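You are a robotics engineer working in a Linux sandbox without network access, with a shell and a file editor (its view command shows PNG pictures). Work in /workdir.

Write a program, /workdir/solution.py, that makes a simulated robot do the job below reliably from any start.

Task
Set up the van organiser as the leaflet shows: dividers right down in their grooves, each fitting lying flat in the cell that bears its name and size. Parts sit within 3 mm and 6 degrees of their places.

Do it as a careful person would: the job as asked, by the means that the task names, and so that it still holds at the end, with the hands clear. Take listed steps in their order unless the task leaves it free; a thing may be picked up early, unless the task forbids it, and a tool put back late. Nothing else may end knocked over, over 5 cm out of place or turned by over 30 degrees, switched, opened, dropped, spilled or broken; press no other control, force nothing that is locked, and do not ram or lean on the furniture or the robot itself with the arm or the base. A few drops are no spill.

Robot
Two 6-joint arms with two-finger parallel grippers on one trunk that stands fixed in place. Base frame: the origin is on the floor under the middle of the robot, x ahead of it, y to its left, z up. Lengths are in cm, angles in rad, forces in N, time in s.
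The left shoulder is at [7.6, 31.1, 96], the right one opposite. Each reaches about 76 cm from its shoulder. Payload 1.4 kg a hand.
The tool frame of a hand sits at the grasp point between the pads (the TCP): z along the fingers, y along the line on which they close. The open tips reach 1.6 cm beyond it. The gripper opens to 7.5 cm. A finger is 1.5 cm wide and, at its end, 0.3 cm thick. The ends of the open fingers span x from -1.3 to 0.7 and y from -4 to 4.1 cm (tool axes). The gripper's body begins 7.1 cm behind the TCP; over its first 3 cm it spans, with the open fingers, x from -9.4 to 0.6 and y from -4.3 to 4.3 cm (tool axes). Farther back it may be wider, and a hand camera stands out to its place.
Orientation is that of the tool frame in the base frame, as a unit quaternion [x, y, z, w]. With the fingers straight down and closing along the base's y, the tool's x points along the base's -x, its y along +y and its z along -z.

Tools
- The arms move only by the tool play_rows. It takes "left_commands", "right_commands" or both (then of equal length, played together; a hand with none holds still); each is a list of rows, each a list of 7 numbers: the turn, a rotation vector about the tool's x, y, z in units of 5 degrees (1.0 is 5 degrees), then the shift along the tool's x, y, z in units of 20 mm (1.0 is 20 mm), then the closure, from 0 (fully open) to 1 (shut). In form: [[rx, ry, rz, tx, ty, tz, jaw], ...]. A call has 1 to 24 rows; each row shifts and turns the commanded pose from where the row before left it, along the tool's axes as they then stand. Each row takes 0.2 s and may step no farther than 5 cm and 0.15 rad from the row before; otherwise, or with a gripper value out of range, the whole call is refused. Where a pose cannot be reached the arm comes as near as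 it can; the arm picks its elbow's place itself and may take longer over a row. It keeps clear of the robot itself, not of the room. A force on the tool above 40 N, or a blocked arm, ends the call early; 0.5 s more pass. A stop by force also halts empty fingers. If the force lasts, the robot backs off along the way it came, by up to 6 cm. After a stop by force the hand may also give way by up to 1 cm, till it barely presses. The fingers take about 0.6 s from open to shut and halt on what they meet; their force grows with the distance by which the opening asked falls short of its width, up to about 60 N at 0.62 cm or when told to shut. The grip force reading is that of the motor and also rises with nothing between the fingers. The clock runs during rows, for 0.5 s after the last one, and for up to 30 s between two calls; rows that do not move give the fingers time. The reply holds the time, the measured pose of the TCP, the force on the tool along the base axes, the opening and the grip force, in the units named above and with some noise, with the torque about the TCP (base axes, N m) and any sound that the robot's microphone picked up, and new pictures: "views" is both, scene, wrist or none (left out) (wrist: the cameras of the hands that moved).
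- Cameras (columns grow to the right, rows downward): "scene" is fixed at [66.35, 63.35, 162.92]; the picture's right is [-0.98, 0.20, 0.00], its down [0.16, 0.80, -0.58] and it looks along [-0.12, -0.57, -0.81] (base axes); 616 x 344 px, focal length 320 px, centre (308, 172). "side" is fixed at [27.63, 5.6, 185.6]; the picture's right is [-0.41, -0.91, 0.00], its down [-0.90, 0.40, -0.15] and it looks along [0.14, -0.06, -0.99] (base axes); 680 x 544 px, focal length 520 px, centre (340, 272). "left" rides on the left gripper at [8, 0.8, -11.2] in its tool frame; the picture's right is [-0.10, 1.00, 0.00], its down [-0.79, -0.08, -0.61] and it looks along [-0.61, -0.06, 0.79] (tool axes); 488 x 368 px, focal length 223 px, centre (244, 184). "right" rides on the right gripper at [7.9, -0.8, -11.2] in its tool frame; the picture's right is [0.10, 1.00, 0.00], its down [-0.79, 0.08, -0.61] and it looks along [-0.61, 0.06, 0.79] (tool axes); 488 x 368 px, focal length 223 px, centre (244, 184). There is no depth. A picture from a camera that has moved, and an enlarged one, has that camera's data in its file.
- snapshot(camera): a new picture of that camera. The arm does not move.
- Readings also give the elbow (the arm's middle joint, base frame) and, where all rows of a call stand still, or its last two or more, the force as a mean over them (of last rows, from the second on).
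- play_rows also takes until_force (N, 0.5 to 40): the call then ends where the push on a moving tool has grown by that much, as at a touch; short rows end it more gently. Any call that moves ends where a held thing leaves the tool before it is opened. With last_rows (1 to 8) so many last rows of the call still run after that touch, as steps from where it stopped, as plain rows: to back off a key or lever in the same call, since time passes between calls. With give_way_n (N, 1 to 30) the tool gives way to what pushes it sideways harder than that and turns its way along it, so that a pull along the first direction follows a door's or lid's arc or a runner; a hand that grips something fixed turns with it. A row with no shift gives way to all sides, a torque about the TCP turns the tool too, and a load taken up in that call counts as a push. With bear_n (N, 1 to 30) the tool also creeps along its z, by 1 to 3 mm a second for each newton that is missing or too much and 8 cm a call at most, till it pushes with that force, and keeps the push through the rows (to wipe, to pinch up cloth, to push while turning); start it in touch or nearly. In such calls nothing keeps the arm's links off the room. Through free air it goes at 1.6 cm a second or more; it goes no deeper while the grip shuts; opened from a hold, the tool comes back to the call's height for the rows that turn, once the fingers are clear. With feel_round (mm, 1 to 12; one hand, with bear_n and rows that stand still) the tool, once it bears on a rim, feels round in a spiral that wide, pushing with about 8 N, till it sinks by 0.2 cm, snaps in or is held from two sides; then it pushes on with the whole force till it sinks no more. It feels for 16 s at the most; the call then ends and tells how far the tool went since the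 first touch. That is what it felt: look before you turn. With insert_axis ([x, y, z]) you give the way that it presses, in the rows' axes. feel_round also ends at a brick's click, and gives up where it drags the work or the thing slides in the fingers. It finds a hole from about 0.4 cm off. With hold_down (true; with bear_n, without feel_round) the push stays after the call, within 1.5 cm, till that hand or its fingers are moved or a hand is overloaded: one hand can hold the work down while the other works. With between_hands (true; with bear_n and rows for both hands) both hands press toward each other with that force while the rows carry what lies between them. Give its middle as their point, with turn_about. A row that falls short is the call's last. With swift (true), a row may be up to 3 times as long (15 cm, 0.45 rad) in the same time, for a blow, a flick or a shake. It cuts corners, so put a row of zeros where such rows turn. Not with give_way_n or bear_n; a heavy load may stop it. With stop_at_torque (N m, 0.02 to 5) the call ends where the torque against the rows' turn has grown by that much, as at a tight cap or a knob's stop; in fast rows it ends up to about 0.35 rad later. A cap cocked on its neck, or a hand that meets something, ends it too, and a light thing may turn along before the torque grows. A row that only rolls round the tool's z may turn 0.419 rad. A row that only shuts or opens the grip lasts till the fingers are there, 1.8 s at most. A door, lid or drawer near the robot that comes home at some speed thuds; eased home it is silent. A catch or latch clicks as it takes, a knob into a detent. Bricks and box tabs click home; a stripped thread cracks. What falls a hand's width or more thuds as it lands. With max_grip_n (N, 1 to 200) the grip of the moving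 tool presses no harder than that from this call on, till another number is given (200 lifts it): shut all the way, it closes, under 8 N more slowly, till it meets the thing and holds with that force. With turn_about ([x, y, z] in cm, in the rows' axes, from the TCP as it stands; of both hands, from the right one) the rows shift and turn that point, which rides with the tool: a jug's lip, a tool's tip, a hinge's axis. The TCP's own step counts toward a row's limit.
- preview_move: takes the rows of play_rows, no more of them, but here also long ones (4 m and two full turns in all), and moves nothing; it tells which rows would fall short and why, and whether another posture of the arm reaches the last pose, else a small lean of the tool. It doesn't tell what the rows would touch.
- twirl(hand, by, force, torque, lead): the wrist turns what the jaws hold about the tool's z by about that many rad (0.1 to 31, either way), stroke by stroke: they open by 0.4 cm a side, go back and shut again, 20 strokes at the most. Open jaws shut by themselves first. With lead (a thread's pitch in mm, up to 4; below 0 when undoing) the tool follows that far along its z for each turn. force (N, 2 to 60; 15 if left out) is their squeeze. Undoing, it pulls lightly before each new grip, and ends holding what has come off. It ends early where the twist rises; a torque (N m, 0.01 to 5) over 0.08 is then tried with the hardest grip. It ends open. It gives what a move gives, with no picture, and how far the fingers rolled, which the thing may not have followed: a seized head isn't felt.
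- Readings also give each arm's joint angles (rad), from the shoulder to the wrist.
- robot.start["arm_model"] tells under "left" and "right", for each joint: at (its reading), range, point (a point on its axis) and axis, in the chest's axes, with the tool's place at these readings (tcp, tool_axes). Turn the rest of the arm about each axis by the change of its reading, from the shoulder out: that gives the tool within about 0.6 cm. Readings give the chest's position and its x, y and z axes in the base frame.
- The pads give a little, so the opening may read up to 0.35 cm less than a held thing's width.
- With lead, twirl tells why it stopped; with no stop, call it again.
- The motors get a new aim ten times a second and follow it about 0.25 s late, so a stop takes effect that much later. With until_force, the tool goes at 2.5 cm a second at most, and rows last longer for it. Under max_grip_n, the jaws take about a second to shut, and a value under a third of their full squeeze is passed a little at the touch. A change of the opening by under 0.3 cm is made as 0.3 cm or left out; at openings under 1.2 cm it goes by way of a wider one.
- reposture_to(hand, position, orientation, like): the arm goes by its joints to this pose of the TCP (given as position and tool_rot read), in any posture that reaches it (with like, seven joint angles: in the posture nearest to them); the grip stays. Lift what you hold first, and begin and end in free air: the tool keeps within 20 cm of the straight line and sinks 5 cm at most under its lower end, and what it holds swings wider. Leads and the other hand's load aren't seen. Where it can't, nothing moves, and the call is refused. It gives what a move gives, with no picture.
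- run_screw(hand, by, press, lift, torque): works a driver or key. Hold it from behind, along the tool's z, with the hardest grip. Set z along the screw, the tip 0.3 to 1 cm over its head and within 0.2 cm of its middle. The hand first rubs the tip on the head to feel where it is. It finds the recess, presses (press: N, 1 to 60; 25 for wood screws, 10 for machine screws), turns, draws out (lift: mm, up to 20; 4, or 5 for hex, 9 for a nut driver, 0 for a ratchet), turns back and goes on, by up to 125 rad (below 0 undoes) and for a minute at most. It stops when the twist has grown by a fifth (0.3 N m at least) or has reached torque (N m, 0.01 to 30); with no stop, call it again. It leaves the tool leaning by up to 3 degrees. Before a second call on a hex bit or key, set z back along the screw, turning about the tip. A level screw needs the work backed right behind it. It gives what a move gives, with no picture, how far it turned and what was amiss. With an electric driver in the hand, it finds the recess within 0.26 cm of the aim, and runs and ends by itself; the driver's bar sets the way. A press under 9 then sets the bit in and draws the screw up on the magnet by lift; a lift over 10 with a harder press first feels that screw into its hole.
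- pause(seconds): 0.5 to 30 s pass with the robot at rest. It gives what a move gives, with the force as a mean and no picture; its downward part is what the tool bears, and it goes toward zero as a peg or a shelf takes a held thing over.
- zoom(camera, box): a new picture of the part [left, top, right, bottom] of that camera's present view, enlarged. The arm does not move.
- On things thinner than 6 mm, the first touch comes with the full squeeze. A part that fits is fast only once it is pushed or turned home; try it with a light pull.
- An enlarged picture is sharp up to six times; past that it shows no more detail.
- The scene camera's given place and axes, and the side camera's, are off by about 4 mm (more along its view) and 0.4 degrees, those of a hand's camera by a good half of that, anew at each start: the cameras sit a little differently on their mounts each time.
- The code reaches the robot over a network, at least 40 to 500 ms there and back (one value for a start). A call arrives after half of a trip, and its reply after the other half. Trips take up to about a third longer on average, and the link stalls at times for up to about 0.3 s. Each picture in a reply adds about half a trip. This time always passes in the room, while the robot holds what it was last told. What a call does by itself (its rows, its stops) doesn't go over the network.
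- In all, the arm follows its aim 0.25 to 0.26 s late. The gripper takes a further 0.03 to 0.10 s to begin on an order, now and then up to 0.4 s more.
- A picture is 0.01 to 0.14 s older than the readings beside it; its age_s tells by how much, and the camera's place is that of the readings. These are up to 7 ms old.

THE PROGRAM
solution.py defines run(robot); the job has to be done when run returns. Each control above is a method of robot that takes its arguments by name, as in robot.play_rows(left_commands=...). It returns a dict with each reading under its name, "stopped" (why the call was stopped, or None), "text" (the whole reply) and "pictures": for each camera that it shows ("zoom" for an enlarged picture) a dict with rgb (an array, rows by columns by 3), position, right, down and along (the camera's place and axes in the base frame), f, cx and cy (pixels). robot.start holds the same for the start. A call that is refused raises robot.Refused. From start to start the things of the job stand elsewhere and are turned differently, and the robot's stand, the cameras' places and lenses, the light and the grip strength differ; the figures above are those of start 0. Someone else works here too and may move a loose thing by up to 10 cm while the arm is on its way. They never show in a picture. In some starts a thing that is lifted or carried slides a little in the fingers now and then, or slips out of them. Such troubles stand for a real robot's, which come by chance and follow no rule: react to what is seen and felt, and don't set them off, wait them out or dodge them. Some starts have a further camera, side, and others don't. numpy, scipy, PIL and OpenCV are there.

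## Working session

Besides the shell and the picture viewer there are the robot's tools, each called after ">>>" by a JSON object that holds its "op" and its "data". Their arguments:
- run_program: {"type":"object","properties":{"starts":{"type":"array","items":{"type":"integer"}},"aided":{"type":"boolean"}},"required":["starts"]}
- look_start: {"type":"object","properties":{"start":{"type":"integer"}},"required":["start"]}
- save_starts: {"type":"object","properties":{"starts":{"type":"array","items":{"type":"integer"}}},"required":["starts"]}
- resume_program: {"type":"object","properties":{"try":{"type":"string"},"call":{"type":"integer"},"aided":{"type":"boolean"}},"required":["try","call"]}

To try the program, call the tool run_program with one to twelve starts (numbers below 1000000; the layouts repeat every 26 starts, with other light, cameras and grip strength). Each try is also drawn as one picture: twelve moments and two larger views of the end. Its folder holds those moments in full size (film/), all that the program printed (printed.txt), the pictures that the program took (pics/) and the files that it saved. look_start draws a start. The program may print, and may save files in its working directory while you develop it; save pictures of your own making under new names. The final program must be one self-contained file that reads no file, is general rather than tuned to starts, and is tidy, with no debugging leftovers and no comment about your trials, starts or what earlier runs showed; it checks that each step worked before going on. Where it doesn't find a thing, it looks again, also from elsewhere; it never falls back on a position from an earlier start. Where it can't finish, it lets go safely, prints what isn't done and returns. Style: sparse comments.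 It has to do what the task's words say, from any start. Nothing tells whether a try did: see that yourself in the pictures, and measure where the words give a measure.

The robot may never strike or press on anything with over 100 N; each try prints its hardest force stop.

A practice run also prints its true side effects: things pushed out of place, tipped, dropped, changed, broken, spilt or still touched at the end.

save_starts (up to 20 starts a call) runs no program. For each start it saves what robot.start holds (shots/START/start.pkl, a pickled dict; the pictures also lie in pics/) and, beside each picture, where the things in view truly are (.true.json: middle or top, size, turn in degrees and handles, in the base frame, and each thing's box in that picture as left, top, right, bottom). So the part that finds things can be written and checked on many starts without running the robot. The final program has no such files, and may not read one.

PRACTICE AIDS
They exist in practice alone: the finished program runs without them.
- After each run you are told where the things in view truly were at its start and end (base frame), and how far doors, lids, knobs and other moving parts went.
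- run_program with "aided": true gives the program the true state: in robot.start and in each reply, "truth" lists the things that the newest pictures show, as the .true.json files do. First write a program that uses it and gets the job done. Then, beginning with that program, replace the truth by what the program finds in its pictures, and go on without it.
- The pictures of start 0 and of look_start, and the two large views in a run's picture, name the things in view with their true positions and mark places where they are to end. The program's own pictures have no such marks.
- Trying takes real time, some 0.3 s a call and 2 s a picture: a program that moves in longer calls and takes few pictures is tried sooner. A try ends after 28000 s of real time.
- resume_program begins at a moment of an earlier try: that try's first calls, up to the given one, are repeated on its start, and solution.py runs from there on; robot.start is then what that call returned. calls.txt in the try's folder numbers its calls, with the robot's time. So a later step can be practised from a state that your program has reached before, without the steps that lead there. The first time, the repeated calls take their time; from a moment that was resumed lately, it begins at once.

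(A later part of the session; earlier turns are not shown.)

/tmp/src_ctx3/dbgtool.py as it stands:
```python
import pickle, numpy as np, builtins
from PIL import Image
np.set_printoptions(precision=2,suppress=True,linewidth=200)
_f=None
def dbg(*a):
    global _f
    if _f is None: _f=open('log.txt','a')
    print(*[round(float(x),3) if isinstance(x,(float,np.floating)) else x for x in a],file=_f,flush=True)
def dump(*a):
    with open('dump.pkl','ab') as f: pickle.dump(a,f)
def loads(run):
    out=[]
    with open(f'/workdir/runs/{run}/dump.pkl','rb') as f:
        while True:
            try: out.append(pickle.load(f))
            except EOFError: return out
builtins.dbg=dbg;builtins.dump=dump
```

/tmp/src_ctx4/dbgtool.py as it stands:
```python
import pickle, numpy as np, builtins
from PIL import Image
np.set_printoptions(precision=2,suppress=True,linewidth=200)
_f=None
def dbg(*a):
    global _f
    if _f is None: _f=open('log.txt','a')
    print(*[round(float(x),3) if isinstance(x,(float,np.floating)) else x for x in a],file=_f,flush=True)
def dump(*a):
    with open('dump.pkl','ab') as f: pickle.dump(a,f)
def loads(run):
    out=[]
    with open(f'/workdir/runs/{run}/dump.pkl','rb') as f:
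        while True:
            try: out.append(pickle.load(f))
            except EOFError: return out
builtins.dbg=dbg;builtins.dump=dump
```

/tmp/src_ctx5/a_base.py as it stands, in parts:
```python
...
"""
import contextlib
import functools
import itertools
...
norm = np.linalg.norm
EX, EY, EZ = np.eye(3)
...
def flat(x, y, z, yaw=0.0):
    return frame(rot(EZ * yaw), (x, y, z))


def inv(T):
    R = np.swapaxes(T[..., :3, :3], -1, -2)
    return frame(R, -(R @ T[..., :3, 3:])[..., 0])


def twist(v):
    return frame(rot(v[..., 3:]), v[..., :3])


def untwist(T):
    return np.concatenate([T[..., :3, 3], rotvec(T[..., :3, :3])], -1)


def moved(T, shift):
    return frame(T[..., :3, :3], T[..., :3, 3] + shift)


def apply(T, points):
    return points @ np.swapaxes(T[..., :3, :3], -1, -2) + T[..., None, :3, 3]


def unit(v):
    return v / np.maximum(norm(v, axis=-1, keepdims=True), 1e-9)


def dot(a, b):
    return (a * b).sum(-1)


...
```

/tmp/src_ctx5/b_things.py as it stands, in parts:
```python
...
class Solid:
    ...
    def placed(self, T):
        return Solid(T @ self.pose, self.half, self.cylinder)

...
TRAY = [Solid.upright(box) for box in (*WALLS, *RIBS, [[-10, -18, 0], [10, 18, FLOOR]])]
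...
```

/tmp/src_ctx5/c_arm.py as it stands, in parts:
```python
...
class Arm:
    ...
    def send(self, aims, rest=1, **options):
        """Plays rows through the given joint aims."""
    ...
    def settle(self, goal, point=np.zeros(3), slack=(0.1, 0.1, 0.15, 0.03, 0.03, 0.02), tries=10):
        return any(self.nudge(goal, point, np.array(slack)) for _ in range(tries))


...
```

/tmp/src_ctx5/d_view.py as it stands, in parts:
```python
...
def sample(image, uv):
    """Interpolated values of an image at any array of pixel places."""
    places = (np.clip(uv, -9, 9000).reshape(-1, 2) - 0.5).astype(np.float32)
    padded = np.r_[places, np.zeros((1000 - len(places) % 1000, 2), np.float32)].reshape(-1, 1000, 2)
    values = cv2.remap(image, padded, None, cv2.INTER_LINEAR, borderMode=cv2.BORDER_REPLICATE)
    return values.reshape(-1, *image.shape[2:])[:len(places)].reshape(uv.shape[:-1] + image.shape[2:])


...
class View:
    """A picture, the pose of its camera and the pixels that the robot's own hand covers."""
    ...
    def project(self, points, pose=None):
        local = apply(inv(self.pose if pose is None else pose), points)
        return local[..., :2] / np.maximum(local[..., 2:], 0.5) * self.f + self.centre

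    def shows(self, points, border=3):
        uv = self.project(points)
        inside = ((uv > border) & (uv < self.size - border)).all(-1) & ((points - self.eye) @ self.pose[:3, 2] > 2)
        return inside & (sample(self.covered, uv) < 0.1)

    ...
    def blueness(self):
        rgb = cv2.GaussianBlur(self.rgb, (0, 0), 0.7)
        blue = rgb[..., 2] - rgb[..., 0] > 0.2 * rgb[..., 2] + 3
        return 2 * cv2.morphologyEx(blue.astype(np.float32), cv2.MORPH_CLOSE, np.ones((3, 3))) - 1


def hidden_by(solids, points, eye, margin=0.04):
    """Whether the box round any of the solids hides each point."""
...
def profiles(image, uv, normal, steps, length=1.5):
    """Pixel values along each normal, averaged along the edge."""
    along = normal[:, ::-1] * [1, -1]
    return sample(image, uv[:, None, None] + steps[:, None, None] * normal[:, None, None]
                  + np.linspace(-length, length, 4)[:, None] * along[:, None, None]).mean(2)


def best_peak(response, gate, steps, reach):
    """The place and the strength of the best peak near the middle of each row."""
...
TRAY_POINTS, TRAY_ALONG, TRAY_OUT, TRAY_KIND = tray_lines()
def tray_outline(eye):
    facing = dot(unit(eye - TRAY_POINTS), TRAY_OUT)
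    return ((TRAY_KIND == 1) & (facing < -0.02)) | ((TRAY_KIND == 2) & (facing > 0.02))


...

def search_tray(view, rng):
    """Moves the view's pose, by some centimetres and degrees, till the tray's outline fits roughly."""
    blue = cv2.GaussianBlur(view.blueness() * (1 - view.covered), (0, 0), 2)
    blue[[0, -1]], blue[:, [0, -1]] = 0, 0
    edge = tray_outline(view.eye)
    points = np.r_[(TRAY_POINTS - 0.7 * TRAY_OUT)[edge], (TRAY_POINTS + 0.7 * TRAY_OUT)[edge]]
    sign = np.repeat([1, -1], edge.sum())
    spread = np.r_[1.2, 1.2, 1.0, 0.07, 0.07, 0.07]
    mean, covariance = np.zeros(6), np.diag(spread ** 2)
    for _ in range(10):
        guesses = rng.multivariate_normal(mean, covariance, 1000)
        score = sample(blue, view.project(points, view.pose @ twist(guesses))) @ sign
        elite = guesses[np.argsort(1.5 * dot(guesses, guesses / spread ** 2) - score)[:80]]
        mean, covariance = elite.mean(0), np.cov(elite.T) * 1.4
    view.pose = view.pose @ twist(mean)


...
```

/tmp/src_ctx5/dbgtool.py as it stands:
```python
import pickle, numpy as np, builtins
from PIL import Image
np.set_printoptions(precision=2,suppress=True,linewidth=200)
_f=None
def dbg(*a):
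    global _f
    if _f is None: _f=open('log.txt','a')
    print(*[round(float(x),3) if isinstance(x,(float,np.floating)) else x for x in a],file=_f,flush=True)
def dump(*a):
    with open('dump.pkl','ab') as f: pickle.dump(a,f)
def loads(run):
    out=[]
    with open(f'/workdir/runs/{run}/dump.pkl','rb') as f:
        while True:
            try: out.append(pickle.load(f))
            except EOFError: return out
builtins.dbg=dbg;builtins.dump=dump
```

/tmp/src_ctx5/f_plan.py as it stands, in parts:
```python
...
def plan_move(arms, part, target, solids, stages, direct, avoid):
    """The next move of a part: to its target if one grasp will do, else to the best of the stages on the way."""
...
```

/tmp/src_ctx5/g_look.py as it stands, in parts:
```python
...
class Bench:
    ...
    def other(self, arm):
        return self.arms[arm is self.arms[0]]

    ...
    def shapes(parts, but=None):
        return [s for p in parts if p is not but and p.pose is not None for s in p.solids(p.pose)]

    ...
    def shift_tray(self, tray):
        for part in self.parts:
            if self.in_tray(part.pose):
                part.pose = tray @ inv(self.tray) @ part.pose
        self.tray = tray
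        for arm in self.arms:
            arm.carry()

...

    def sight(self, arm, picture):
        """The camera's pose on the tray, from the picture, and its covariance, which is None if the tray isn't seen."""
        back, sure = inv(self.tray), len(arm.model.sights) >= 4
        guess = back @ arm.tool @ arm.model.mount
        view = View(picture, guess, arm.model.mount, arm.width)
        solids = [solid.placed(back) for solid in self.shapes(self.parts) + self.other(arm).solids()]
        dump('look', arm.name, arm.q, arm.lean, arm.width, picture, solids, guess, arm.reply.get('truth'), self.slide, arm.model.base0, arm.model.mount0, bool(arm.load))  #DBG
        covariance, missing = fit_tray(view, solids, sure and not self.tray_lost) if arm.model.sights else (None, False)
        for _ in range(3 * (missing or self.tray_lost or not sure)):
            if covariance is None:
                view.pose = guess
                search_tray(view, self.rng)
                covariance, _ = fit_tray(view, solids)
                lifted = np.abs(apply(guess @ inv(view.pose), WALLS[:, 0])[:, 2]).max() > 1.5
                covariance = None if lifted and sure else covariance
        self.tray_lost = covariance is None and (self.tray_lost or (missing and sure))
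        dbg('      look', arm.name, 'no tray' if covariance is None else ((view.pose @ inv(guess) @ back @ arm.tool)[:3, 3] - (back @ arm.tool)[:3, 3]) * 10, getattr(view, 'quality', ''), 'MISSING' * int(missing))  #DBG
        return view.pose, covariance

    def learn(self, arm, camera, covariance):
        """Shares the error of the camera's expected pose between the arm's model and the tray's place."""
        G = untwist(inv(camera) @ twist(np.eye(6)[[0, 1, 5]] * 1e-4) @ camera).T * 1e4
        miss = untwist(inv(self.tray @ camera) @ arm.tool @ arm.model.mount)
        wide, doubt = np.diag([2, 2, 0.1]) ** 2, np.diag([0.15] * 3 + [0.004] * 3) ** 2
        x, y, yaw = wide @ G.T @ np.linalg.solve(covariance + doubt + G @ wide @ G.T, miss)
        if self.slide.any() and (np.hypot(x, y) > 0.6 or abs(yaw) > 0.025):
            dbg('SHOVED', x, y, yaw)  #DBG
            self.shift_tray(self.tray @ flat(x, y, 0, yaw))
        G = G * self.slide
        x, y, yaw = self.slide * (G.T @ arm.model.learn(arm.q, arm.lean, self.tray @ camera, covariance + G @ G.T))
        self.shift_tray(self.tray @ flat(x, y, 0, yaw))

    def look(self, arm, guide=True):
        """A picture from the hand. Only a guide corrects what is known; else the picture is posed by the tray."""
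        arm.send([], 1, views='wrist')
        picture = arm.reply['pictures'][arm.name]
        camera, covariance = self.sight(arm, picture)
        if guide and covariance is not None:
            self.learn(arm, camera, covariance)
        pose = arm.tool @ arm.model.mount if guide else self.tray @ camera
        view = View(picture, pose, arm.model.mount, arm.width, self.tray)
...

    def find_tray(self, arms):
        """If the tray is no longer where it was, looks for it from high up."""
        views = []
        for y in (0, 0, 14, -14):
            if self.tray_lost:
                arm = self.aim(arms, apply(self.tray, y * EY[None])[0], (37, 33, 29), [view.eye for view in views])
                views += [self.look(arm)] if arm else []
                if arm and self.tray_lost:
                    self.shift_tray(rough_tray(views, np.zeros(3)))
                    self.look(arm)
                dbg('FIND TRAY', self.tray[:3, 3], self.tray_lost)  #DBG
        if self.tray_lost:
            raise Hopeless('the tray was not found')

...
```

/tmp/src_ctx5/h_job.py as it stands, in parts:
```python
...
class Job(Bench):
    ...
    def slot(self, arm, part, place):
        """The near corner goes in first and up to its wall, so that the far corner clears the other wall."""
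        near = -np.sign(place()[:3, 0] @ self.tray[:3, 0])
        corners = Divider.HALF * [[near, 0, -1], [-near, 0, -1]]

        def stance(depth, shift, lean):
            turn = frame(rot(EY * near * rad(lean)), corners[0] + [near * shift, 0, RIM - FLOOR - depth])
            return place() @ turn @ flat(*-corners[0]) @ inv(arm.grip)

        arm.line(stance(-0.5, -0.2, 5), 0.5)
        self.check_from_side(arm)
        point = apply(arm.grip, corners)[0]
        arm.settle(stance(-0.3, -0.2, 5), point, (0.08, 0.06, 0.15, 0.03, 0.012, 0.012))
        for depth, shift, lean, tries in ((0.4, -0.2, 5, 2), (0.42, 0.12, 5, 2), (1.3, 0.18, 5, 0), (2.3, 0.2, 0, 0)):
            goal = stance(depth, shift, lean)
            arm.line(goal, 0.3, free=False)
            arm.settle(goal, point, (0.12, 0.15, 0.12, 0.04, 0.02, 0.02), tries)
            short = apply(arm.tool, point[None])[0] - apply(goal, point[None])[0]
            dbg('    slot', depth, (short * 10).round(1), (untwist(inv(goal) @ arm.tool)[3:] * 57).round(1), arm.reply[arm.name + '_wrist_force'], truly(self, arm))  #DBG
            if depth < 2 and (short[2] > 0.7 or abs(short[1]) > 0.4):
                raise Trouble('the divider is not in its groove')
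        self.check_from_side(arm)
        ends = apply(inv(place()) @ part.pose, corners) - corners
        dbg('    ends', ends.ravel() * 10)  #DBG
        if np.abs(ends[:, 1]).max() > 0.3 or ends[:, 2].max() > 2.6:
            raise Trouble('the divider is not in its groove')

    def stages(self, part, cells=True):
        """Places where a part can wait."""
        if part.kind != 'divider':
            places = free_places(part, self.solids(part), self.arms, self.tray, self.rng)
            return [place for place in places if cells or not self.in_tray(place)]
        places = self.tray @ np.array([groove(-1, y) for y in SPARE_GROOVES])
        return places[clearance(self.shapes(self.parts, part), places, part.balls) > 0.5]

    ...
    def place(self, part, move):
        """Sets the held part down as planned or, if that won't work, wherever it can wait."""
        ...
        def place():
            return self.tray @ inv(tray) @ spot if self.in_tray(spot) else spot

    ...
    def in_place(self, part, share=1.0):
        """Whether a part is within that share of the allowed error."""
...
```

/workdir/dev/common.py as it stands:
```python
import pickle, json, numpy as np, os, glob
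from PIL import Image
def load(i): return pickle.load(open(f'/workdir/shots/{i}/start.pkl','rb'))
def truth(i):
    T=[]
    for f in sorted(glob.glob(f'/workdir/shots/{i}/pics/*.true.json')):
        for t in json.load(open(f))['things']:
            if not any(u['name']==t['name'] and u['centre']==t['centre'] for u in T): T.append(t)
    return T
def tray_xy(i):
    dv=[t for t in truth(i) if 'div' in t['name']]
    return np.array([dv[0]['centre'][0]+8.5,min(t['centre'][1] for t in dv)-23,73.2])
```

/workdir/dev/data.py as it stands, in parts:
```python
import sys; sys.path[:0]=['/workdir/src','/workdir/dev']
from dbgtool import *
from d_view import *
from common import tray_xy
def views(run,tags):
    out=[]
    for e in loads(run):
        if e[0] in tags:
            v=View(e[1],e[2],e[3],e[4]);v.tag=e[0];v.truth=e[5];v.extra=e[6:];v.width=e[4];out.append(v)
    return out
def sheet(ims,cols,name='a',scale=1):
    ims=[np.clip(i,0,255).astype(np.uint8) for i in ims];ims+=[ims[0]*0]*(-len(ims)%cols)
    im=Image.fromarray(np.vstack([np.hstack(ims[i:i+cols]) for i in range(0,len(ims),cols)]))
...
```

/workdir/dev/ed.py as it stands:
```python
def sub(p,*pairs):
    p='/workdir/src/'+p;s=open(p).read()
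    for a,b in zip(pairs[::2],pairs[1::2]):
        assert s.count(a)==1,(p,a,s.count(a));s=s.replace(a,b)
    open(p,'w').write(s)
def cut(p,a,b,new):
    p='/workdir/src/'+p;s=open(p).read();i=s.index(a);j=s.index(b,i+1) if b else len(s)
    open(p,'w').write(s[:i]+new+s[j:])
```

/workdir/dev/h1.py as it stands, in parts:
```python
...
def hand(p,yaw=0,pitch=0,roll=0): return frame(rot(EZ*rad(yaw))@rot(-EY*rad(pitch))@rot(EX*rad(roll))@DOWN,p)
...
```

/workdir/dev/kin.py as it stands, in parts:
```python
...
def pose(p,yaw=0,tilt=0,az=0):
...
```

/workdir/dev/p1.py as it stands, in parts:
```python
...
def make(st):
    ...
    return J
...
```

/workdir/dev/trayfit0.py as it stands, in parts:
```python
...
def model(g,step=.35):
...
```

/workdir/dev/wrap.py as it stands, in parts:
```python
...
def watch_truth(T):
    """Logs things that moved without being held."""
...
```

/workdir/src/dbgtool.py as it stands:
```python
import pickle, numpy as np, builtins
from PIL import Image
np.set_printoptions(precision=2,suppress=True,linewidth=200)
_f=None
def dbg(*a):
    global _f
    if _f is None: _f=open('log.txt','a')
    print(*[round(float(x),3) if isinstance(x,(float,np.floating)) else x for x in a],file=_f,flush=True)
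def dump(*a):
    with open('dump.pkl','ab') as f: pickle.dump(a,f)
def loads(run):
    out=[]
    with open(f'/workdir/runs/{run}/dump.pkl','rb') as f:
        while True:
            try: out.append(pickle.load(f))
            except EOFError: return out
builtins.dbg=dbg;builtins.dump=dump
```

```bash
cd /workdir; python3 - <<'EOF'
import sys; sys.path.insert(0,'dev')
from ed import *
sub('a_base.py','import contextlib\n','import collections\nimport contextlib\n')
cut('d_view.py','def search_tray(view, rng):',None,'''def search_tray(view, start, rng):
    """A pose of the camera, some centimetres and degrees from start, from which the tray's outline fits roughly."""
    blue = cv2.GaussianBlur(view.blueness() * (1 - view.covered), (0, 0), 2)
    blue[[0, -1]], blue[:, [0, -1]] = 0, 0
    edge = tray_outline(start[:3, 3])
    points = np.r_[(TRAY_POINTS - 0.7 * TRAY_OUT)[edge], (TRAY_POINTS + 0.7 * TRAY_OUT)[edge]]
    sign = np.repeat([1, -1], edge.sum())
    spread = np.r_[1.2, 1.2, 1.0, 0.07, 0.07, 0.07]
    mean, covariance = np.zeros(6), np.diag(spread ** 2)
    for _ in range(10):
        guesses = rng.multivariate_normal(mean, covariance, 1000)
        score = sample(blue, view.project(points, start @ twist(guesses))) @ sign
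        elite = guesses[np.argsort(1.5 * dot(guesses, guesses / spread ** 2) - score)[:80]]
        mean, covariance = elite.mean(0), np.cov(elite.T) * 1.4
    return start @ twist(mean)


class TrayFit(collections.namedtuple('TrayFit', 'pose covariance met printed all_met all_lines', defaults=(None, 0, 0, 0, 0))):
    """A pose of the camera, and how many points of the printed lines, and of all lines, were met and in view."""

    @property
    def score(self):
        return 3 * self.met - 2 * self.printed + 0.5 * (2 * self.all_met - self.all_lines)

    @property
    def good(self):
        return self.met > max(30, 0.72 * self.printed) and self.all_met > 0.65 * self.all_lines

    @property
    def firm(self):
        return self.met > max(90, 0.82 * self.printed)

    @property
    def missing(self):
        return self.all_lines > 100 and self.all_met < (0.62 if self.printed > 120 else 0.2) * self.all_lines


def fit_tray(view, start, solids):
    """Refines a pose of the camera on the tray's lines."""
    bright = view.rgb @ np.float32([0.7, 0.3, 0])
    warm = view.rgb @ np.float32([1, 0, -1])
    view.pose = start
    for reach in (7, 4, 2, 2):
        use = np.where(TRAY_KIND == 0, ~hidden_by(TRAY[:-1], TRAY_POINTS, view.eye, 0.15), tray_outline(view.eye))
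        use &= view.shows(TRAY_POINTS, 4) & ~hidden_by(solids, TRAY_POINTS + 0.05 * EZ, view.eye, 0.15)
        if use.sum() < 40:
            return TrayFit(start)
        points, printed = TRAY_POINTS[use], TRAY_KIND[use] == 0
        uv = view.project(points)
        normal = unit(view.project(points + 0.01 * TRAY_ALONG[use]) - uv)[:, ::-1] * [-1, 1]
        normal *= np.where(dot(view.project(points + 0.01 * TRAY_OUT[use]) - uv, normal) < 0, -1, 1)[:, None]
        w = int(max(3, round(0.24 * view.f / np.median(norm(points - view.eye, axis=1)))))
        steps = np.arange(-2 * reach - w - 1, 2 * reach + w + 2) * 0.5
        a = gaussian_filter1d(profiles(bright, uv, normal, steps), w / 3)
        b = gaussian_filter1d(profiles(warm, uv, normal, steps), 1.2)
        rise = b[:, w + 2:len(steps) - w + 2] - b[:, w - 2:len(steps) - w - 2]
        line = a[:, w:-w] - (a[:, :-2 * w] + a[:, 2 * w:]) / 2
        gate = a[:, w:-w] - np.maximum(a[:, :-2 * w], a[:, 2 * w:])
        shift, strength = best_peak(np.where(printed[:, None], line, rise), np.where(printed[:, None], gate, rise),
                                    steps[w:-w], reach)
        found = uv + shift[:, None] * normal
        for _ in range(4):
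            local = apply(inv(view.pose), points)
            miss = dot(found - view.project(points), normal)
            g = view.f / local[:, 2:] * np.c_[normal, -dot(normal, local[:, :2]) / local[:, 2]]
            J = np.c_[-g, np.cross(g, local)]
            weight = (strength > 8) * np.where(printed, 1, 0.5) / (1 + (miss / (0.2 * reach)) ** 2) ** 2
            H = J.T @ (J * weight[:, None]) + np.diag([1, 1, 1, 300, 300, 300])
            view.pose = view.pose @ twist(np.linalg.solve(H, J.T @ (weight * miss)))
    met = (strength > 8) & (np.abs(miss) < 0.5)
    covariance = 0.6 * np.linalg.inv(H) + np.diag([0.01] * 3 + [0.0005] * 3) ** 2
    return TrayFit(view.pose, covariance, met[printed].sum(), printed.sum(), met.sum(), len(met))


def best_tray_fit(view, solids, rng, search):
    """The printed lines come in pairs, so a fit that leaves many out is also tried one line further, and from afar."""
    guess = view.pose
    best = first = fit_tray(view, guess, solids)
    for k, shift in enumerate((1.47, -1.47, 0, 0, 0)):
        doubtful = best.met < 0.88 * best.printed and best.printed > (30 if shift else 80)
        if doubtful or (not shift and not best.good and (search or first.missing)):
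            start = moved(first.pose, shift * EY) if shift else search_tray(view, guess, rng)
            fit = fit_tray(view, start, solids)
            if fit.good and (fit.score > best.score + 15 or not best.good) and (fit.firm or search or shift):
                best = fit
    return best
''')
EOF
sed -i 's/for k, shift in enumerate((1.47, -1.47, 0, 0, 0)):/for shift in (1.47, -1.47, 0, 0, 0):/' src/d_view.py
cat > dev/q2.py <<'EOF'
import sys,time,pickle; sys.path[:0]=['/workdir/src','/workdir/dev']
from dbgtool import *
from d_view import *
def looks(run):
    with open(f'/workdir/runs/{run}/dump.pkl','rb') as f:
        while True:
            try: e=pickle.load(f)
            except EOFError: return
            if e[0]=='look': yield e
if __name__=='__main__':
  rng=np.random.default_rng(0);run=sys.argv[1];sig=float(sys.argv[2]);t0=time.time()
  for n,e in enumerate(looks(run)):
    _,name,q,lean,width,pic,solids,guess,truth,slide,base0,mount0,load=e
    v=View(pic,guess,mount0,width)
    f=best_tray_fit(v,solids,rng,n<2)
    tcp=inv(mount0)
    s='%3d %-5s %s %-22s %s'%(n,name,'G' if f.good else '-',tuple(map(int,f[2:])),((f.pose@tcp)[:3,3]-(guess@tcp)[:3,3])*10 if f.good else 'MISSING'*int(f.missing))
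    if sig:
        bad=0
        for k in range(2):
            g2=moved(f.pose if f.good else guess,rng.normal(0,sig,3)*[1,1,.5])@twist(np.r_[0,0,0,rng.normal(0,.01,3)]);v.pose=g2
            f2=best_tray_fit(v,solids,rng,False);d=((f2.pose@tcp)[:3,3]-((f.pose if f.good else guess)@tcp)[:3,3])*10
            s+=' | '+('ok' if f2.good and norm(d)<3 else 'WRONG %s %s%s'%(d.round(0),tuple(map(int,f2[2:])),' FIRM'*int(f2.firm)) if f2.good else 'none'+' M'*int(f2.missing))
    print(s,flush=True)
  print(time.time()-t0)
EOF
cd dev; (python3 q2.py 019_start8 0 > /tmp/q8.txt &  python3 q2.py 019_start1 0 > /tmp/q1.txt; wait); head -60 /tmp/q8.txt; tail -1 /tmp/q8.txt; sed -n 20,60p /tmp/q1.txt; grep -c " G " /tmp/q1.txt; grep -v " G " /tmp/q1.txt
```

```text
  0 right G (399, 399, 513, 513)   [ 7.13 -1.7  -8.88]
  1 right G (418, 419, 560, 561)   [3.47 6.09 2.66]
  2 right G (405, 405, 517, 517)   [ 5.34 -2.46  2.65]
  3 right G (362, 363, 501, 504)   [ 6.23 13.09 -1.55]
  4 right G (368, 369, 477, 478)   [-1.03  3.32 -0.05]
  5 right G (366, 370, 492, 496)   [ 5.75 12.33 -2.11]
  6 right G (509, 509, 664, 664)   [ 3.63 -1.27  1.62]
  7 right G (285, 285, 422, 440)   [-1.07 12.11 -1.01]
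  8 right G (196, 219, 224, 303)   [-2.75 12.26  8.94]
  9 right - (15, 15, 54, 54)       
 10 right G (133, 133, 164, 164)   [-2.6   1.37 -2.88]
 11 right - (0, 0, 0, 0)           
 12 right G (347, 347, 374, 374)   [ 2.26  1.03 -2.8 ]
 13 left  G (468, 472, 552, 630)   [ 0.21 -1.21  9.1 ]
 14 left  G (343, 344, 430, 431)   [ 0.82 -3.65  0.6 ]
 15 left  G (458, 458, 520, 520)   [-1.25  1.46 -1.11]
 16 left  G (521, 525, 665, 671)   [-1.53  0.04 -0.46]
 17 left  G (490, 492, 615, 617)   [-0.06  0.58  0.75]
 18 left  G (292, 296, 431, 442)   [-1.6  -2.28 -0.19]
 19 left  G (374, 378, 512, 537)   [ 0.26 -1.18 -0.32]
 20 left  - (0, 0, 0, 0)           
 21 left  - (0, 0, 0, 0)           
 22 left  G (191, 192, 265, 266)   [-0.95 -0.09  0.1 ]
 23 left  - (0, 0, 0, 0)           
 24 left  G (343, 347, 443, 451)   [ 0.35 -0.66 -0.23]
 25 right - (0, 0, 0, 0)           
 26 right G (180, 187, 297, 309)   [ 2.46 14.71 -1.62]
 27 right - (0, 0, 0, 0)           
 28 right - (0, 0, 0, 0)           
 29 right G (94, 95, 180, 181)     [-3.66 13.29  1.72]
 30 right G (91, 95, 175, 179)     [-3.67 13.38  1.39]
 31 left  G (47, 47, 59, 59)       [ 1.08 -0.2   0.46]
 32 right - (0, 0, 65, 80)         
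 33 right G (89, 93, 174, 178)     [-3.56 13.8   1.8 ]
 34 right G (91, 93, 174, 178)     [-3.32 14.25  1.65]
 35 left  G (42, 42, 53, 53)       [ 0.11 -1.16 -0.  ]
 36 right - (0, 0, 67, 83)         
 37 left  - (0, 0, 0, 0)           
 38 left  G (211, 211, 330, 346)   [0.82 0.73 0.74]
 39 left  G (49, 49, 93, 93)       [-0.23 -1.7  -0.97]
 40 right G (150, 152, 258, 261)   [ 5.23 12.74 -0.67]
 41 left  G (273, 310, 410, 471)   [-3.52  0.04 -1.26]
 42 left  G (216, 219, 284, 326)   [-0.63  0.05 -0.39]
 43 right G (38, 38, 122, 131)     [ 3.93 10.54 -1.35]
 44 left  G (68, 68, 129, 129)     [ 1.21  0.05 -0.91]
 45 left  G (51, 51, 94, 95)       [ 0.13 -1.01 -0.49]
 46 right G (169, 170, 264, 266)   [ 2.02 12.56 -2.01]
 47 left  G (275, 312, 415, 474)   [-1.97  0.11 -0.13]
 48 left  G (208, 209, 275, 315)   [-0.49  0.61 -0.38]
 49 left  G (175, 190, 268, 293)   [-1.01  0.02  0.88]
 50 left  G (123, 144, 197, 235)   [-0.73 -0.09  0.99]
 51 left  G (302, 310, 455, 468)   [-0.07  0.69 -0.1 ]
 52 right G (219, 219, 292, 297)   [-2.33  7.64  1.91]
 53 left  G (250, 259, 387, 411)   [ 0.58 -0.49 -0.19]
 54 right G (200, 201, 280, 290)   [-2.71  7.84  2.15]
 55 left  G (305, 315, 467, 479)   [-1.14  0.33 -0.29]
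 56 right G (211, 214, 285, 291)   [-2.08  7.02  1.91]
 57 left  G (243, 251, 363, 400)   [ 0.78 -0.16  0.14]
 58 right G (194, 194, 269, 278)   [-2.36  7.41  1.97]
 59 left  G (306, 316, 455, 468)   [-1.08 -0.07 -0.04]
8.592253923416138
 19 left  - (0, 0, 0, 0)           
 20 left  - (0, 0, 0, 0)           
 21 left  G (93, 94, 159, 160)     [-2.66  1.28 -0.38]
 22 left  - (0, 0, 0, 0)           
 23 left  G (355, 360, 469, 480)   [ 0.13  0.73 -0.52]
 24 right - (20, 20, 67, 67)       
 25 right G (78, 78, 114, 114)     [ 0.47  0.54 -0.45]
 26 right G (49, 53, 127, 155)     [-2.83 -1.25  0.2 ]
 27 right - (0, 0, 47, 47)         
 28 right - (0, 0, 0, 0)           
 29 right - (0, 0, 0, 0)           
 30 left  G (66, 66, 141, 142)     [ 0.37 -9.52 -0.24]
 31 left  G (84, 92, 157, 190)     [  2.04 -16.36  -0.77]
 32 left  G (171, 171, 209, 209)   [  0.28 -15.29  -0.7 ]
 33 left  G (172, 208, 253, 306)   [ -1.92 -14.31   0.86]
 34 left  G (124, 163, 185, 251)   [ -2.5  -14.55   1.12]
 35 left  G (301, 322, 440, 475)   [ -0.09 -14.11  -0.08]
 36 right G (212, 233, 290, 314)   [  0.09 -14.42   0.64]
 37 left  G (255, 283, 374, 436)   [  0.54 -14.52   0.25]
 38 right G (195, 201, 272, 283)   [  0.24 -14.26   0.66]
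 39 left  G (228, 246, 346, 390)   [ -0.15 -13.8    0.37]
 40 right G (139, 145, 223, 235)   [ -0.1  -13.79   0.57]
 41 left  G (437, 455, 546, 571)   [ -0.01 -14.56   0.55]
 42 left  G (329, 339, 389, 399)   [  1.59 -14.     0.11]
 43 right G (273, 283, 387, 399)   [  0.74 -16.37  -0.25]
 44 right G (178, 184, 288, 309)   [ -0.29 -14.18   0.65]
 45 right G (239, 245, 368, 376)   [ -0.07 -14.5   -0.95]
 46 right G (148, 158, 195, 232)   [ -0.1  -14.83   0.45]
 47 left  G (281, 300, 353, 376)   [  0.32 -14.06   0.91]
 48 right G (130, 136, 203, 209)   [ -0.34 -14.6    0.38]
 49 left  G (282, 300, 350, 374)   [  0.58 -14.45   0.92]
 50 right G (154, 165, 229, 241)   [  0.07 -14.2    0.74]
 51 left  G (244, 255, 315, 339)   [ -0.06 -14.79   0.6 ]
 52 right G (144, 153, 195, 226)   [ -0.45 -14.68  -0.75]
 53 left  G (272, 298, 340, 374)   [  0.62 -14.58   1.17]
 54 right G (128, 130, 201, 203)   [  0.76 -15.54   1.08]
 55 left  G (279, 298, 348, 375)   [  0.69 -14.01   0.88]
 56 right G (153, 164, 227, 238)   [ -0.27 -13.92   0.38]
 57 left  G (247, 256, 317, 340)   [  0.14 -14.5    0.74]
 58 right G (156, 166, 208, 240)   [  0.08 -14.78   0.78]
 59 left  G (270, 298, 339, 374)   [ -0.19 -15.21  -0.41]
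132
  7 right - (0, 0, 0, 0)           
  8 right - (0, 0, 0, 0)           
 10 right - (0, 0, 0, 0)           
 19 left  - (0, 0, 0, 0)           
 20 left  - (0, 0, 0, 0)           
 22 left  - (0, 0, 0, 0)           
 24 right - (20, 20, 67, 67)       
 27 right - (0, 0, 47, 47)         
 28 right - (0, 0, 0, 0)           
 29 right - (0, 0, 0, 0)           
 96 right - (0, 0, 0, 0)           
 97 right - (0, 0, 0, 0)           
 99 right - (0, 0, 0, 0)           
102 left  - (0, 0, 0, 0)           
103 left  - (0, 0, 0, 0)           
105 left  - (0, 0, 0, 0)           
113 right - (0, 0, 81, 125)        
143 right - (0, 0, 128, 151)       
149 right - (0, 0, 133, 153)       
31.012852907180786
```

```bash
cd /workdir/dev; (python3 q2.py 019_start22 0.8 > /tmp/q8.txt &  python3 q2.py 019_start4 0.8 > /tmp/q1.txt; wait); for f in /tmp/q8.txt /tmp/q1.txt; do grep -o "| ok\|| none M\|| none\|| WRONG" $f | sort | uniq -c; grep "WRONG\|MISSING" $f; grep -v " G " $f | awk '$5+0>30'; done
```

```text
    144 | none
     24 | none M
    192 | ok
 46 left  - (68, 130, 166, 248)     | none | none M
 47 left  - (32, 45, 115, 152)      | ok | ok
 64 left  - (61, 103, 158, 209)     | none | none
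 65 left  - (30, 31, 111, 128)      | none | none
 76 left  - (53, 83, 141, 175)      | none M | none
 77 left  - (30, 49, 112, 136)      | none | none
 88 left  - (31, 45, 95, 111)       | none | none
163 right - (53, 58, 74, 115)       | none | none
    156 | none
     23 | none M
    249 | ok
178 right - (0, 0, 0, 111)         MISSING | none M | none M
 87 left  - (22, 33, 99, 113)       | none | none
151 right - (26, 31, 99, 130)       | none | none M
179 right - (174, 243, 298, 371)    | none | none M
```

```bash
cd /workdir/dev; cat > q3.py <<'EOF'
from q2 import *
from data import sheet
ims=[]
for a in sys.argv[1:]:
    run,ns=a.split(':');ns=list(map(int,ns.split(',')))
    for n,e in enumerate(looks(run)):
        if n not in ns: continue
        _,name,q,lean,width,pic,solids,guess,truth,slide,base0,mount0,load=e
        v=View(pic,guess,mount0,width);f=best_tray_fit(v,solids,np.random.default_rng(0),False);v.pose=f.pose
        use=np.where(TRAY_KIND==0,~hidden_by(TRAY[:-1],TRAY_POINTS,v.eye,0.15),tray_outline(v.eye))&v.shows(TRAY_POINTS,4)&~hidden_by(solids,TRAY_POINTS+0.05*EZ,v.eye,0.15)
        im=cv2.resize((v.rgb/255)**.6*255,None,fx=2,fy=2)
        for u in v.project(TRAY_POINTS[use]): cv2.circle(im,tuple(int(x) for x in u*2),1,(255,0,0),-1)
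        cv2.putText(im,'%d %s'%(n,tuple(map(int,f[2:]))),(4,20),0,.7,(255,255,255),2);ims.append(im)
sheet(ims,2,'a',.8)
EOF
python3 q3.py 019_start22:46,64 019_start4:178,179
```

```text
(no output)
```

View /workdir/view/a.png

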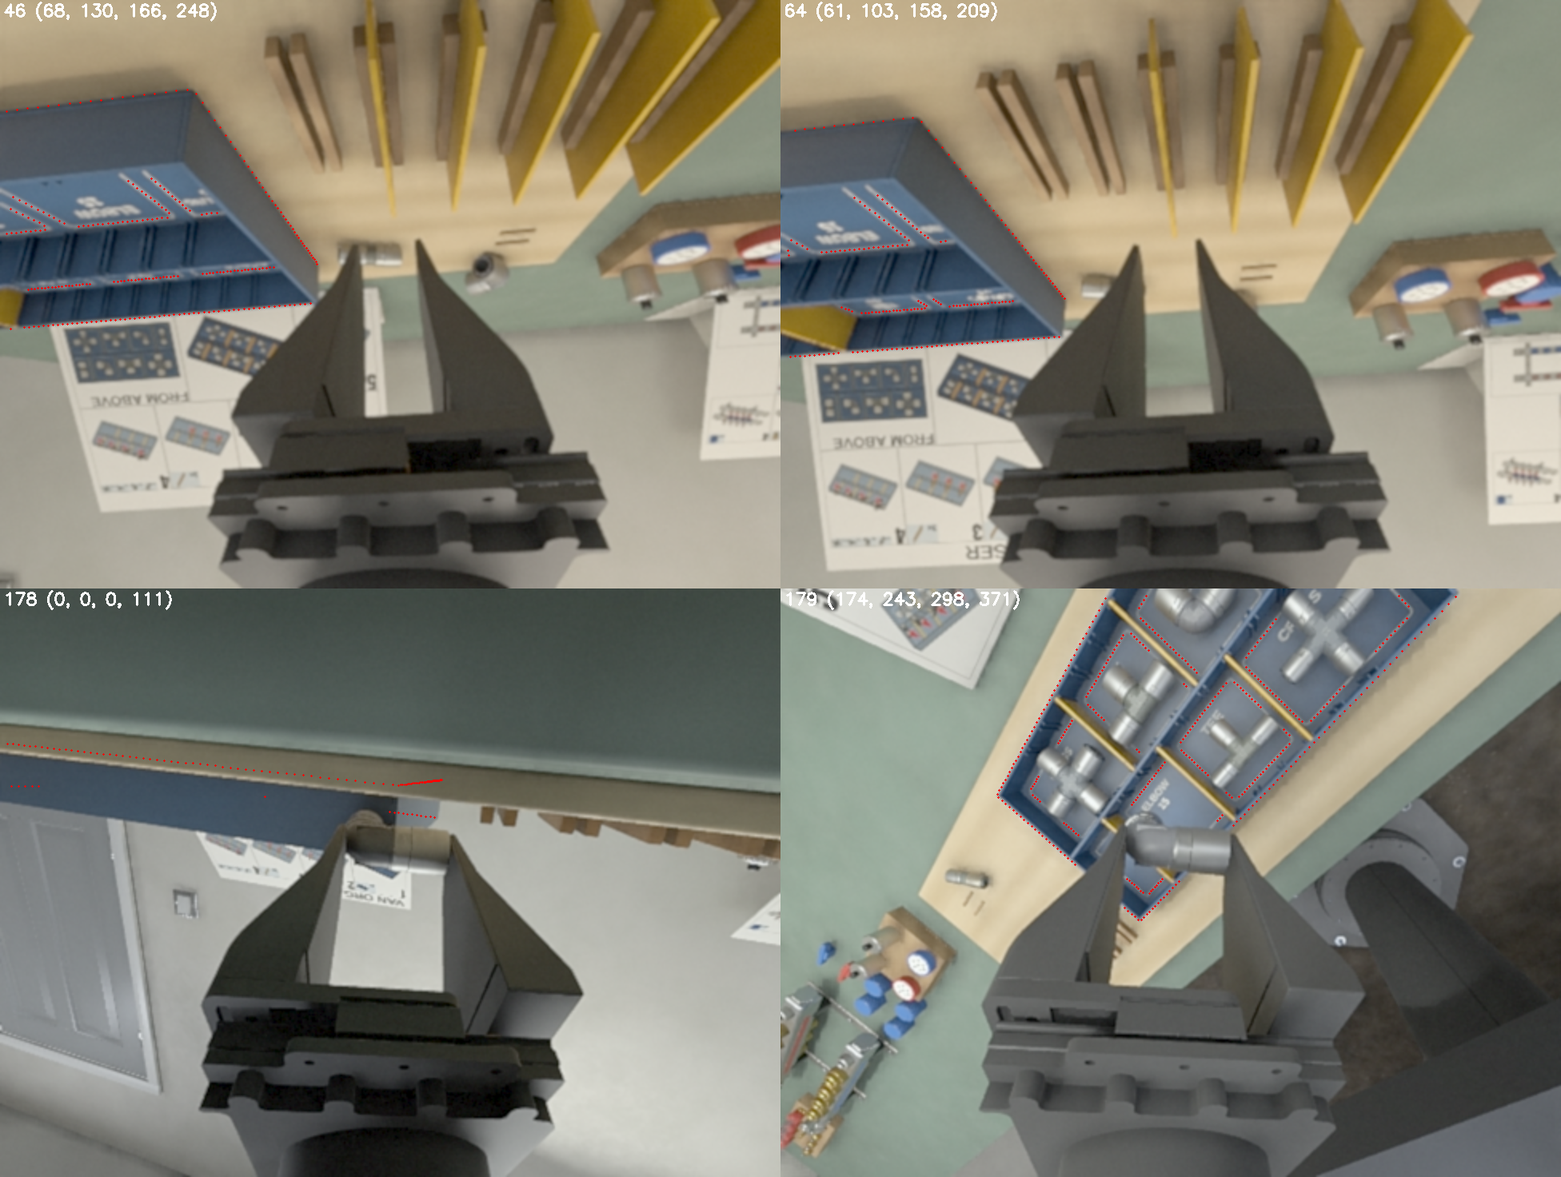

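```bash
cd /workdir; python3 - <<'EOF'
import sys; sys.path.insert(0,'dev')
from ed import *
sub('d_view.py','''        if use.sum() < 40:
            return TrayFit(start)''','''        use &= unit(view.eye - TRAY_POINTS)[:, 2] > np.where(TRAY_KIND == 0, 0.42, 0.15)
        if use.sum() < 40:
            return TrayFit(start)''','0.72 * self.printed','0.68 * self.printed','(0.62 if self.printed','(0.55 if self.printed')
EOF
cd dev; (python3 q2.py 019_start22 0.8 > /tmp/q8.txt &  python3 q2.py 019_start4 1.5 > /tmp/q1.txt; wait); for f in /tmp/q8.txt /tmp/q1.txt; do grep -o "| ok\|| none M\|| none\|| WRONG" $f | sort | uniq -c; grep "WRONG\|MISSING" $f; grep -v " G " $f | awk '$5+0>30'; done; awk '$5+0>120' /tmp/q1.txt | grep "| none |\|none$" | head -20
```

```text
    145 | none
     13 | none M
    202 | ok
163 right - (53, 58, 74, 115)       | none | none
    168 | none
     48 | none M
    212 | ok
 81 left  - (29, 36, 148, 187)      | none | none
 50 left  G (129, 129, 129, 167)   [ 1.92 -0.66 -0.34] | ok | none
149 right G (133, 145, 178, 190)   [-0.15  0.02 -0.41] | none M | none
```

```bash
cd /workdir; python3 - <<'EOF'
import sys; sys.path.insert(0,'dev')
from ed import *
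cut('g_look.py','    def sight(self, arm, picture):','    def find_tray(self, arms):','''    def sight(self, arm, picture):
        """The camera's pose on the tray, from the picture, or None if the tray isn't seen well enough."""
        back, sure = inv(self.tray), len(arm.model.sights) >= 4
        guess = back @ arm.tool @ arm.model.mount
        solids = [solid.placed(back) for solid in self.shapes(self.parts) + self.other(arm).solids()]
        dump('look', arm.name, arm.q, arm.lean, arm.width, picture, solids, guess, arm.reply.get('truth'), self.slide, arm.model.base0, arm.model.mount0, bool(arm.load))  #DBG
        fit = best_tray_fit(View(picture, guess, arm.model.mount, arm.width), solids, self.rng, self.tray_lost or not sure)
        lifted = sure and np.abs(apply(guess @ inv(fit.pose), WALLS[:, 0])[:, 2]).max() > 1.5
        seen = fit.good and not lifted and (fit.firm or (sure and not self.tray_lost))
        self.tray_lost = not seen and (self.tray_lost or (sure and (fit.missing or (lifted and fit.firm))))
        dbg('      look', arm.name, 'no tray' if not seen else ((fit.pose @ inv(guess) @ back @ arm.tool)[:3, 3] - (back @ arm.tool)[:3, 3]) * 10, np.array(fit[2:]), 'MISSING' * int(self.tray_lost))  #DBG
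        return fit if seen else None

    def learn(self, arm, fit):
        """Shares the error of the camera's expected pose between the arm's model and the tray's place."""
        G = untwist(inv(fit.pose) @ twist(np.eye(6)[[0, 1, 5]] * 1e-4) @ fit.pose).T * 1e4
        miss = untwist(inv(self.tray @ fit.pose) @ arm.tool @ arm.model.mount)
        wide, doubt = np.diag([2, 2, 0.1]) ** 2, np.diag([0.15] * 3 + [0.004] * 3) ** 2
        x, y, yaw = wide @ G.T @ np.linalg.solve(fit.covariance + doubt + G @ wide @ G.T, miss)
        if self.slide.any() and (np.hypot(x, y) > 0.6 or abs(yaw) > 0.025):
            dbg('SHOVED', x, y, yaw, fit.firm)  #DBG
            if not fit.firm:
                return
            self.shift_tray(self.tray @ flat(x, y, 0, yaw))
        G = G * self.slide
        x, y, yaw = self.slide * (G.T @ arm.model.learn(arm.q, arm.lean, self.tray @ fit.pose, fit.covariance + G @ G.T))
        self.shift_tray(self.tray @ flat(x, y, 0, yaw))

    def look(self, arm, guide=True):
        """A picture from the hand. Only a guide corrects what is known; else the picture is posed by the tray."""
        arm.send([], 1, views='wrist')
        picture = arm.reply['pictures'][arm.name]
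        fit = self.sight(arm, picture)
        if fit and guide:
            self.learn(arm, fit)
        pose = self.tray @ fit.pose if fit and not guide else arm.tool @ arm.model.mount
        view = View(picture, pose, arm.model.mount, arm.width, self.tray)
        view.picture = picture; view.truth = arm.reply.get('truth'); view.width = arm.width; watch_truth(view.truth)  #DBG
        return view

''')
sub('h_job.py','''            arm.settle(goal, point, (0.12, 0.15, 0.12, 0.04, 0.02, 0.02), tries)
''','''            arm.settle(goal, point, (0.12, 0.15, 0.12, 0.04, 0.02, 0.02), tries)
            arm.settle(goal, point, (0.24, 0.22, 0.35, 0.04, 0.03, 0.02), 3 * (depth < 2))
''')
EOF
cat > dev/p2.py <<'EOF'
from p1 import *
for st in map(int,sys.argv[1:]):
    J=make(st);out=[];t0=time.time()
    for d in J.dividers: d.pose=d.target
    for p in J.fittings:
        w=p.name[:2]+p.name[-2:-1]+':'
        for n in range(4):
            m=plan_move(J.arms,p,p.target,J.solids(p),J.stages(p),True,lambda a,g:0)
            if m.arm is None: w+='FAIL';break
            w+=m.arm.name[0].upper()+'%.0f'%m.cost;p.pose=m.place
            if J.in_place(p): break
        p.pose=p.target;out.append(w)
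    print(st,tray_xy(st)[:2].round(),' '.join(out),round(time.time()-t0),flush=True)
EOF
cd dev; (python3 p2.py 0 1 2 3 4 5 6 7 8 9 10 11 12 > /tmp/a.txt & python3 p2.py 13 14 15 16 17 18 19 20 21 22 23 24 25 > /tmp/b.txt; wait); cat /tmp/a.txt /tmp/b.txt
```

```text
0 [56.  7.] cr2:L2 te2:L3 el2:L7R5 co2:R2 cr1:R2 te1:R6R2 el1:R5L2 co1:L7L2 7
1 [56. -3.] cr2:L5L2 te2:R3 el2:L6R2 co2:R1 cr1:R2 te1:R2 el1:R3 co1:L2 5
2 [56. -3.] cr2:L5L2 te2:R5R3 el2:L5R2 co2:R2 cr1:R2 te1:R5R2 el1:R6L2 co1:L4 6
3 [51.  2.] cr2:L6L1 te2:R4L2 el2:L4R1 co2:R1 cr1:R2 te1:R6L2 el1:R6R2 co1:L2 7
4 [56. -3.] cr2:R6L4 te2:R5R3 el2:L5R2 co2:R2 cr1:R2 te1:R2 el1:R10L2 co1:L2 6
5 [56.  2.] cr2:L3 te2:L2 el2:L5R3 co2:R1 cr1:R2 te1:R5L2 el1:R6L2 co1:L4 5
6 [46.  7.] cr2:L1 te2:R2 el2:L4 co2:R1 cr1:R2 te1:R2 el1:R2 co1:L4 4
7 [56.  2.] cr2:L4L2 te2:L5L2 el2:L5R3 co2:R2 cr1:R2 te1:R4 el1:R3 co1:L7L2 6
8 [ 51. -13.] cr2:R2 te2:R1 el2:L3R1 co2:R1 cr1:R2 te1:R2 el1:R6R2 co1:L5 5
9 [56. -3.] cr2:R6L4 te2:R3 el2:L4R2 co2:R1 cr1:R2 te1:R6R2 el1:R6L2 co1:L2 6
10 [46. -3.] cr2:R2 te2:R1 el2:L3 co2:R1 cr1:R2 te1:R2 el1:R2 co1:L3 4
11 [46. -3.] cr2:L1 te2:R1 el2:L3R1 co2:R1 cr1:R2 te1:R4 el1:R2 co1:L3 6
12 [ 51. -13.] cr2:R2 te2:R1 el2:L3R1 co2:R1 cr1:R2 te1:R2 el1:R2 co1:L4 4
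13 [56.  2.] cr2:L3 te2:R4L2 el2:L5R3 co2:R2 cr1:R2 te1:R2 el1:R14L2 co1:L2 3
14 [51.  7.] cr2:L1 te2:R3L1 el2:L3R1 co2:R1 cr1:R2 te1:R2 el1:R5L2 co1:L4 6
15 [46.  2.] cr2:L1 te2:R3L1 el2:L4R1 co2:R1 cr1:R2 te1:R2 el1:R3 co1:L2 5
16 [ 51. -13.] cr2:R2 te2:R1 el2:L6R1 co2:R1 cr1:R2 te1:R5 el1:R2 co1:L4 5
17 [51. -8.] cr2:R2 te2:R2 el2:L3R1 co2:R1 cr1:R2 te1:R2 el1:R6R2 co1:L3 4
18 [46. -8.] cr2:L2 te2:R2 el2:L3R1 co2:R1 cr1:R2 te1:R2 el1:R3 co1:L2 4
19 [51.  2.] cr2:L1 te2:R2 el2:L3R1 co2:R1 cr1:R2 te1:R2 el1:R5L2 co1:L6 6
20 [46. -8.] cr2:R1 te2:R1 el2:L3R1 co2:R1 cr1:R2 te1:R2 el1:R2 co1:L2 5
21 [56.  2.] cr2:L2 te2:R4L2 el2:L6R3 co2:R2 cr1:R2 te1:R2 el1:R10L2 co1:L3 3
22 [56.  7.] cr2:R4L3 te2:R6L2 el2:L8L5 co2:R2 cr1:R2 te1:R13L2 el1:R4 co1:L3 6
23 [ 56. -13.] cr2:R3 te2:R2 el2:L4R2 co2:R1 cr1:R2 te1:R5R2 el1:R6R2 co1:L2 4
24 [56. -8.] cr2:L2 te2:R3 el2:L5R2 co2:R1 cr1:R2 te1:R5R2 el1:R5R2 co1:L6L2 6
25 [56. -8.] cr2:R6L2 te2:R5R2 el2:L5R2 co2:R1 cr1:R2 te1:R5R2 el1:R10L2 co1:L4 7
```

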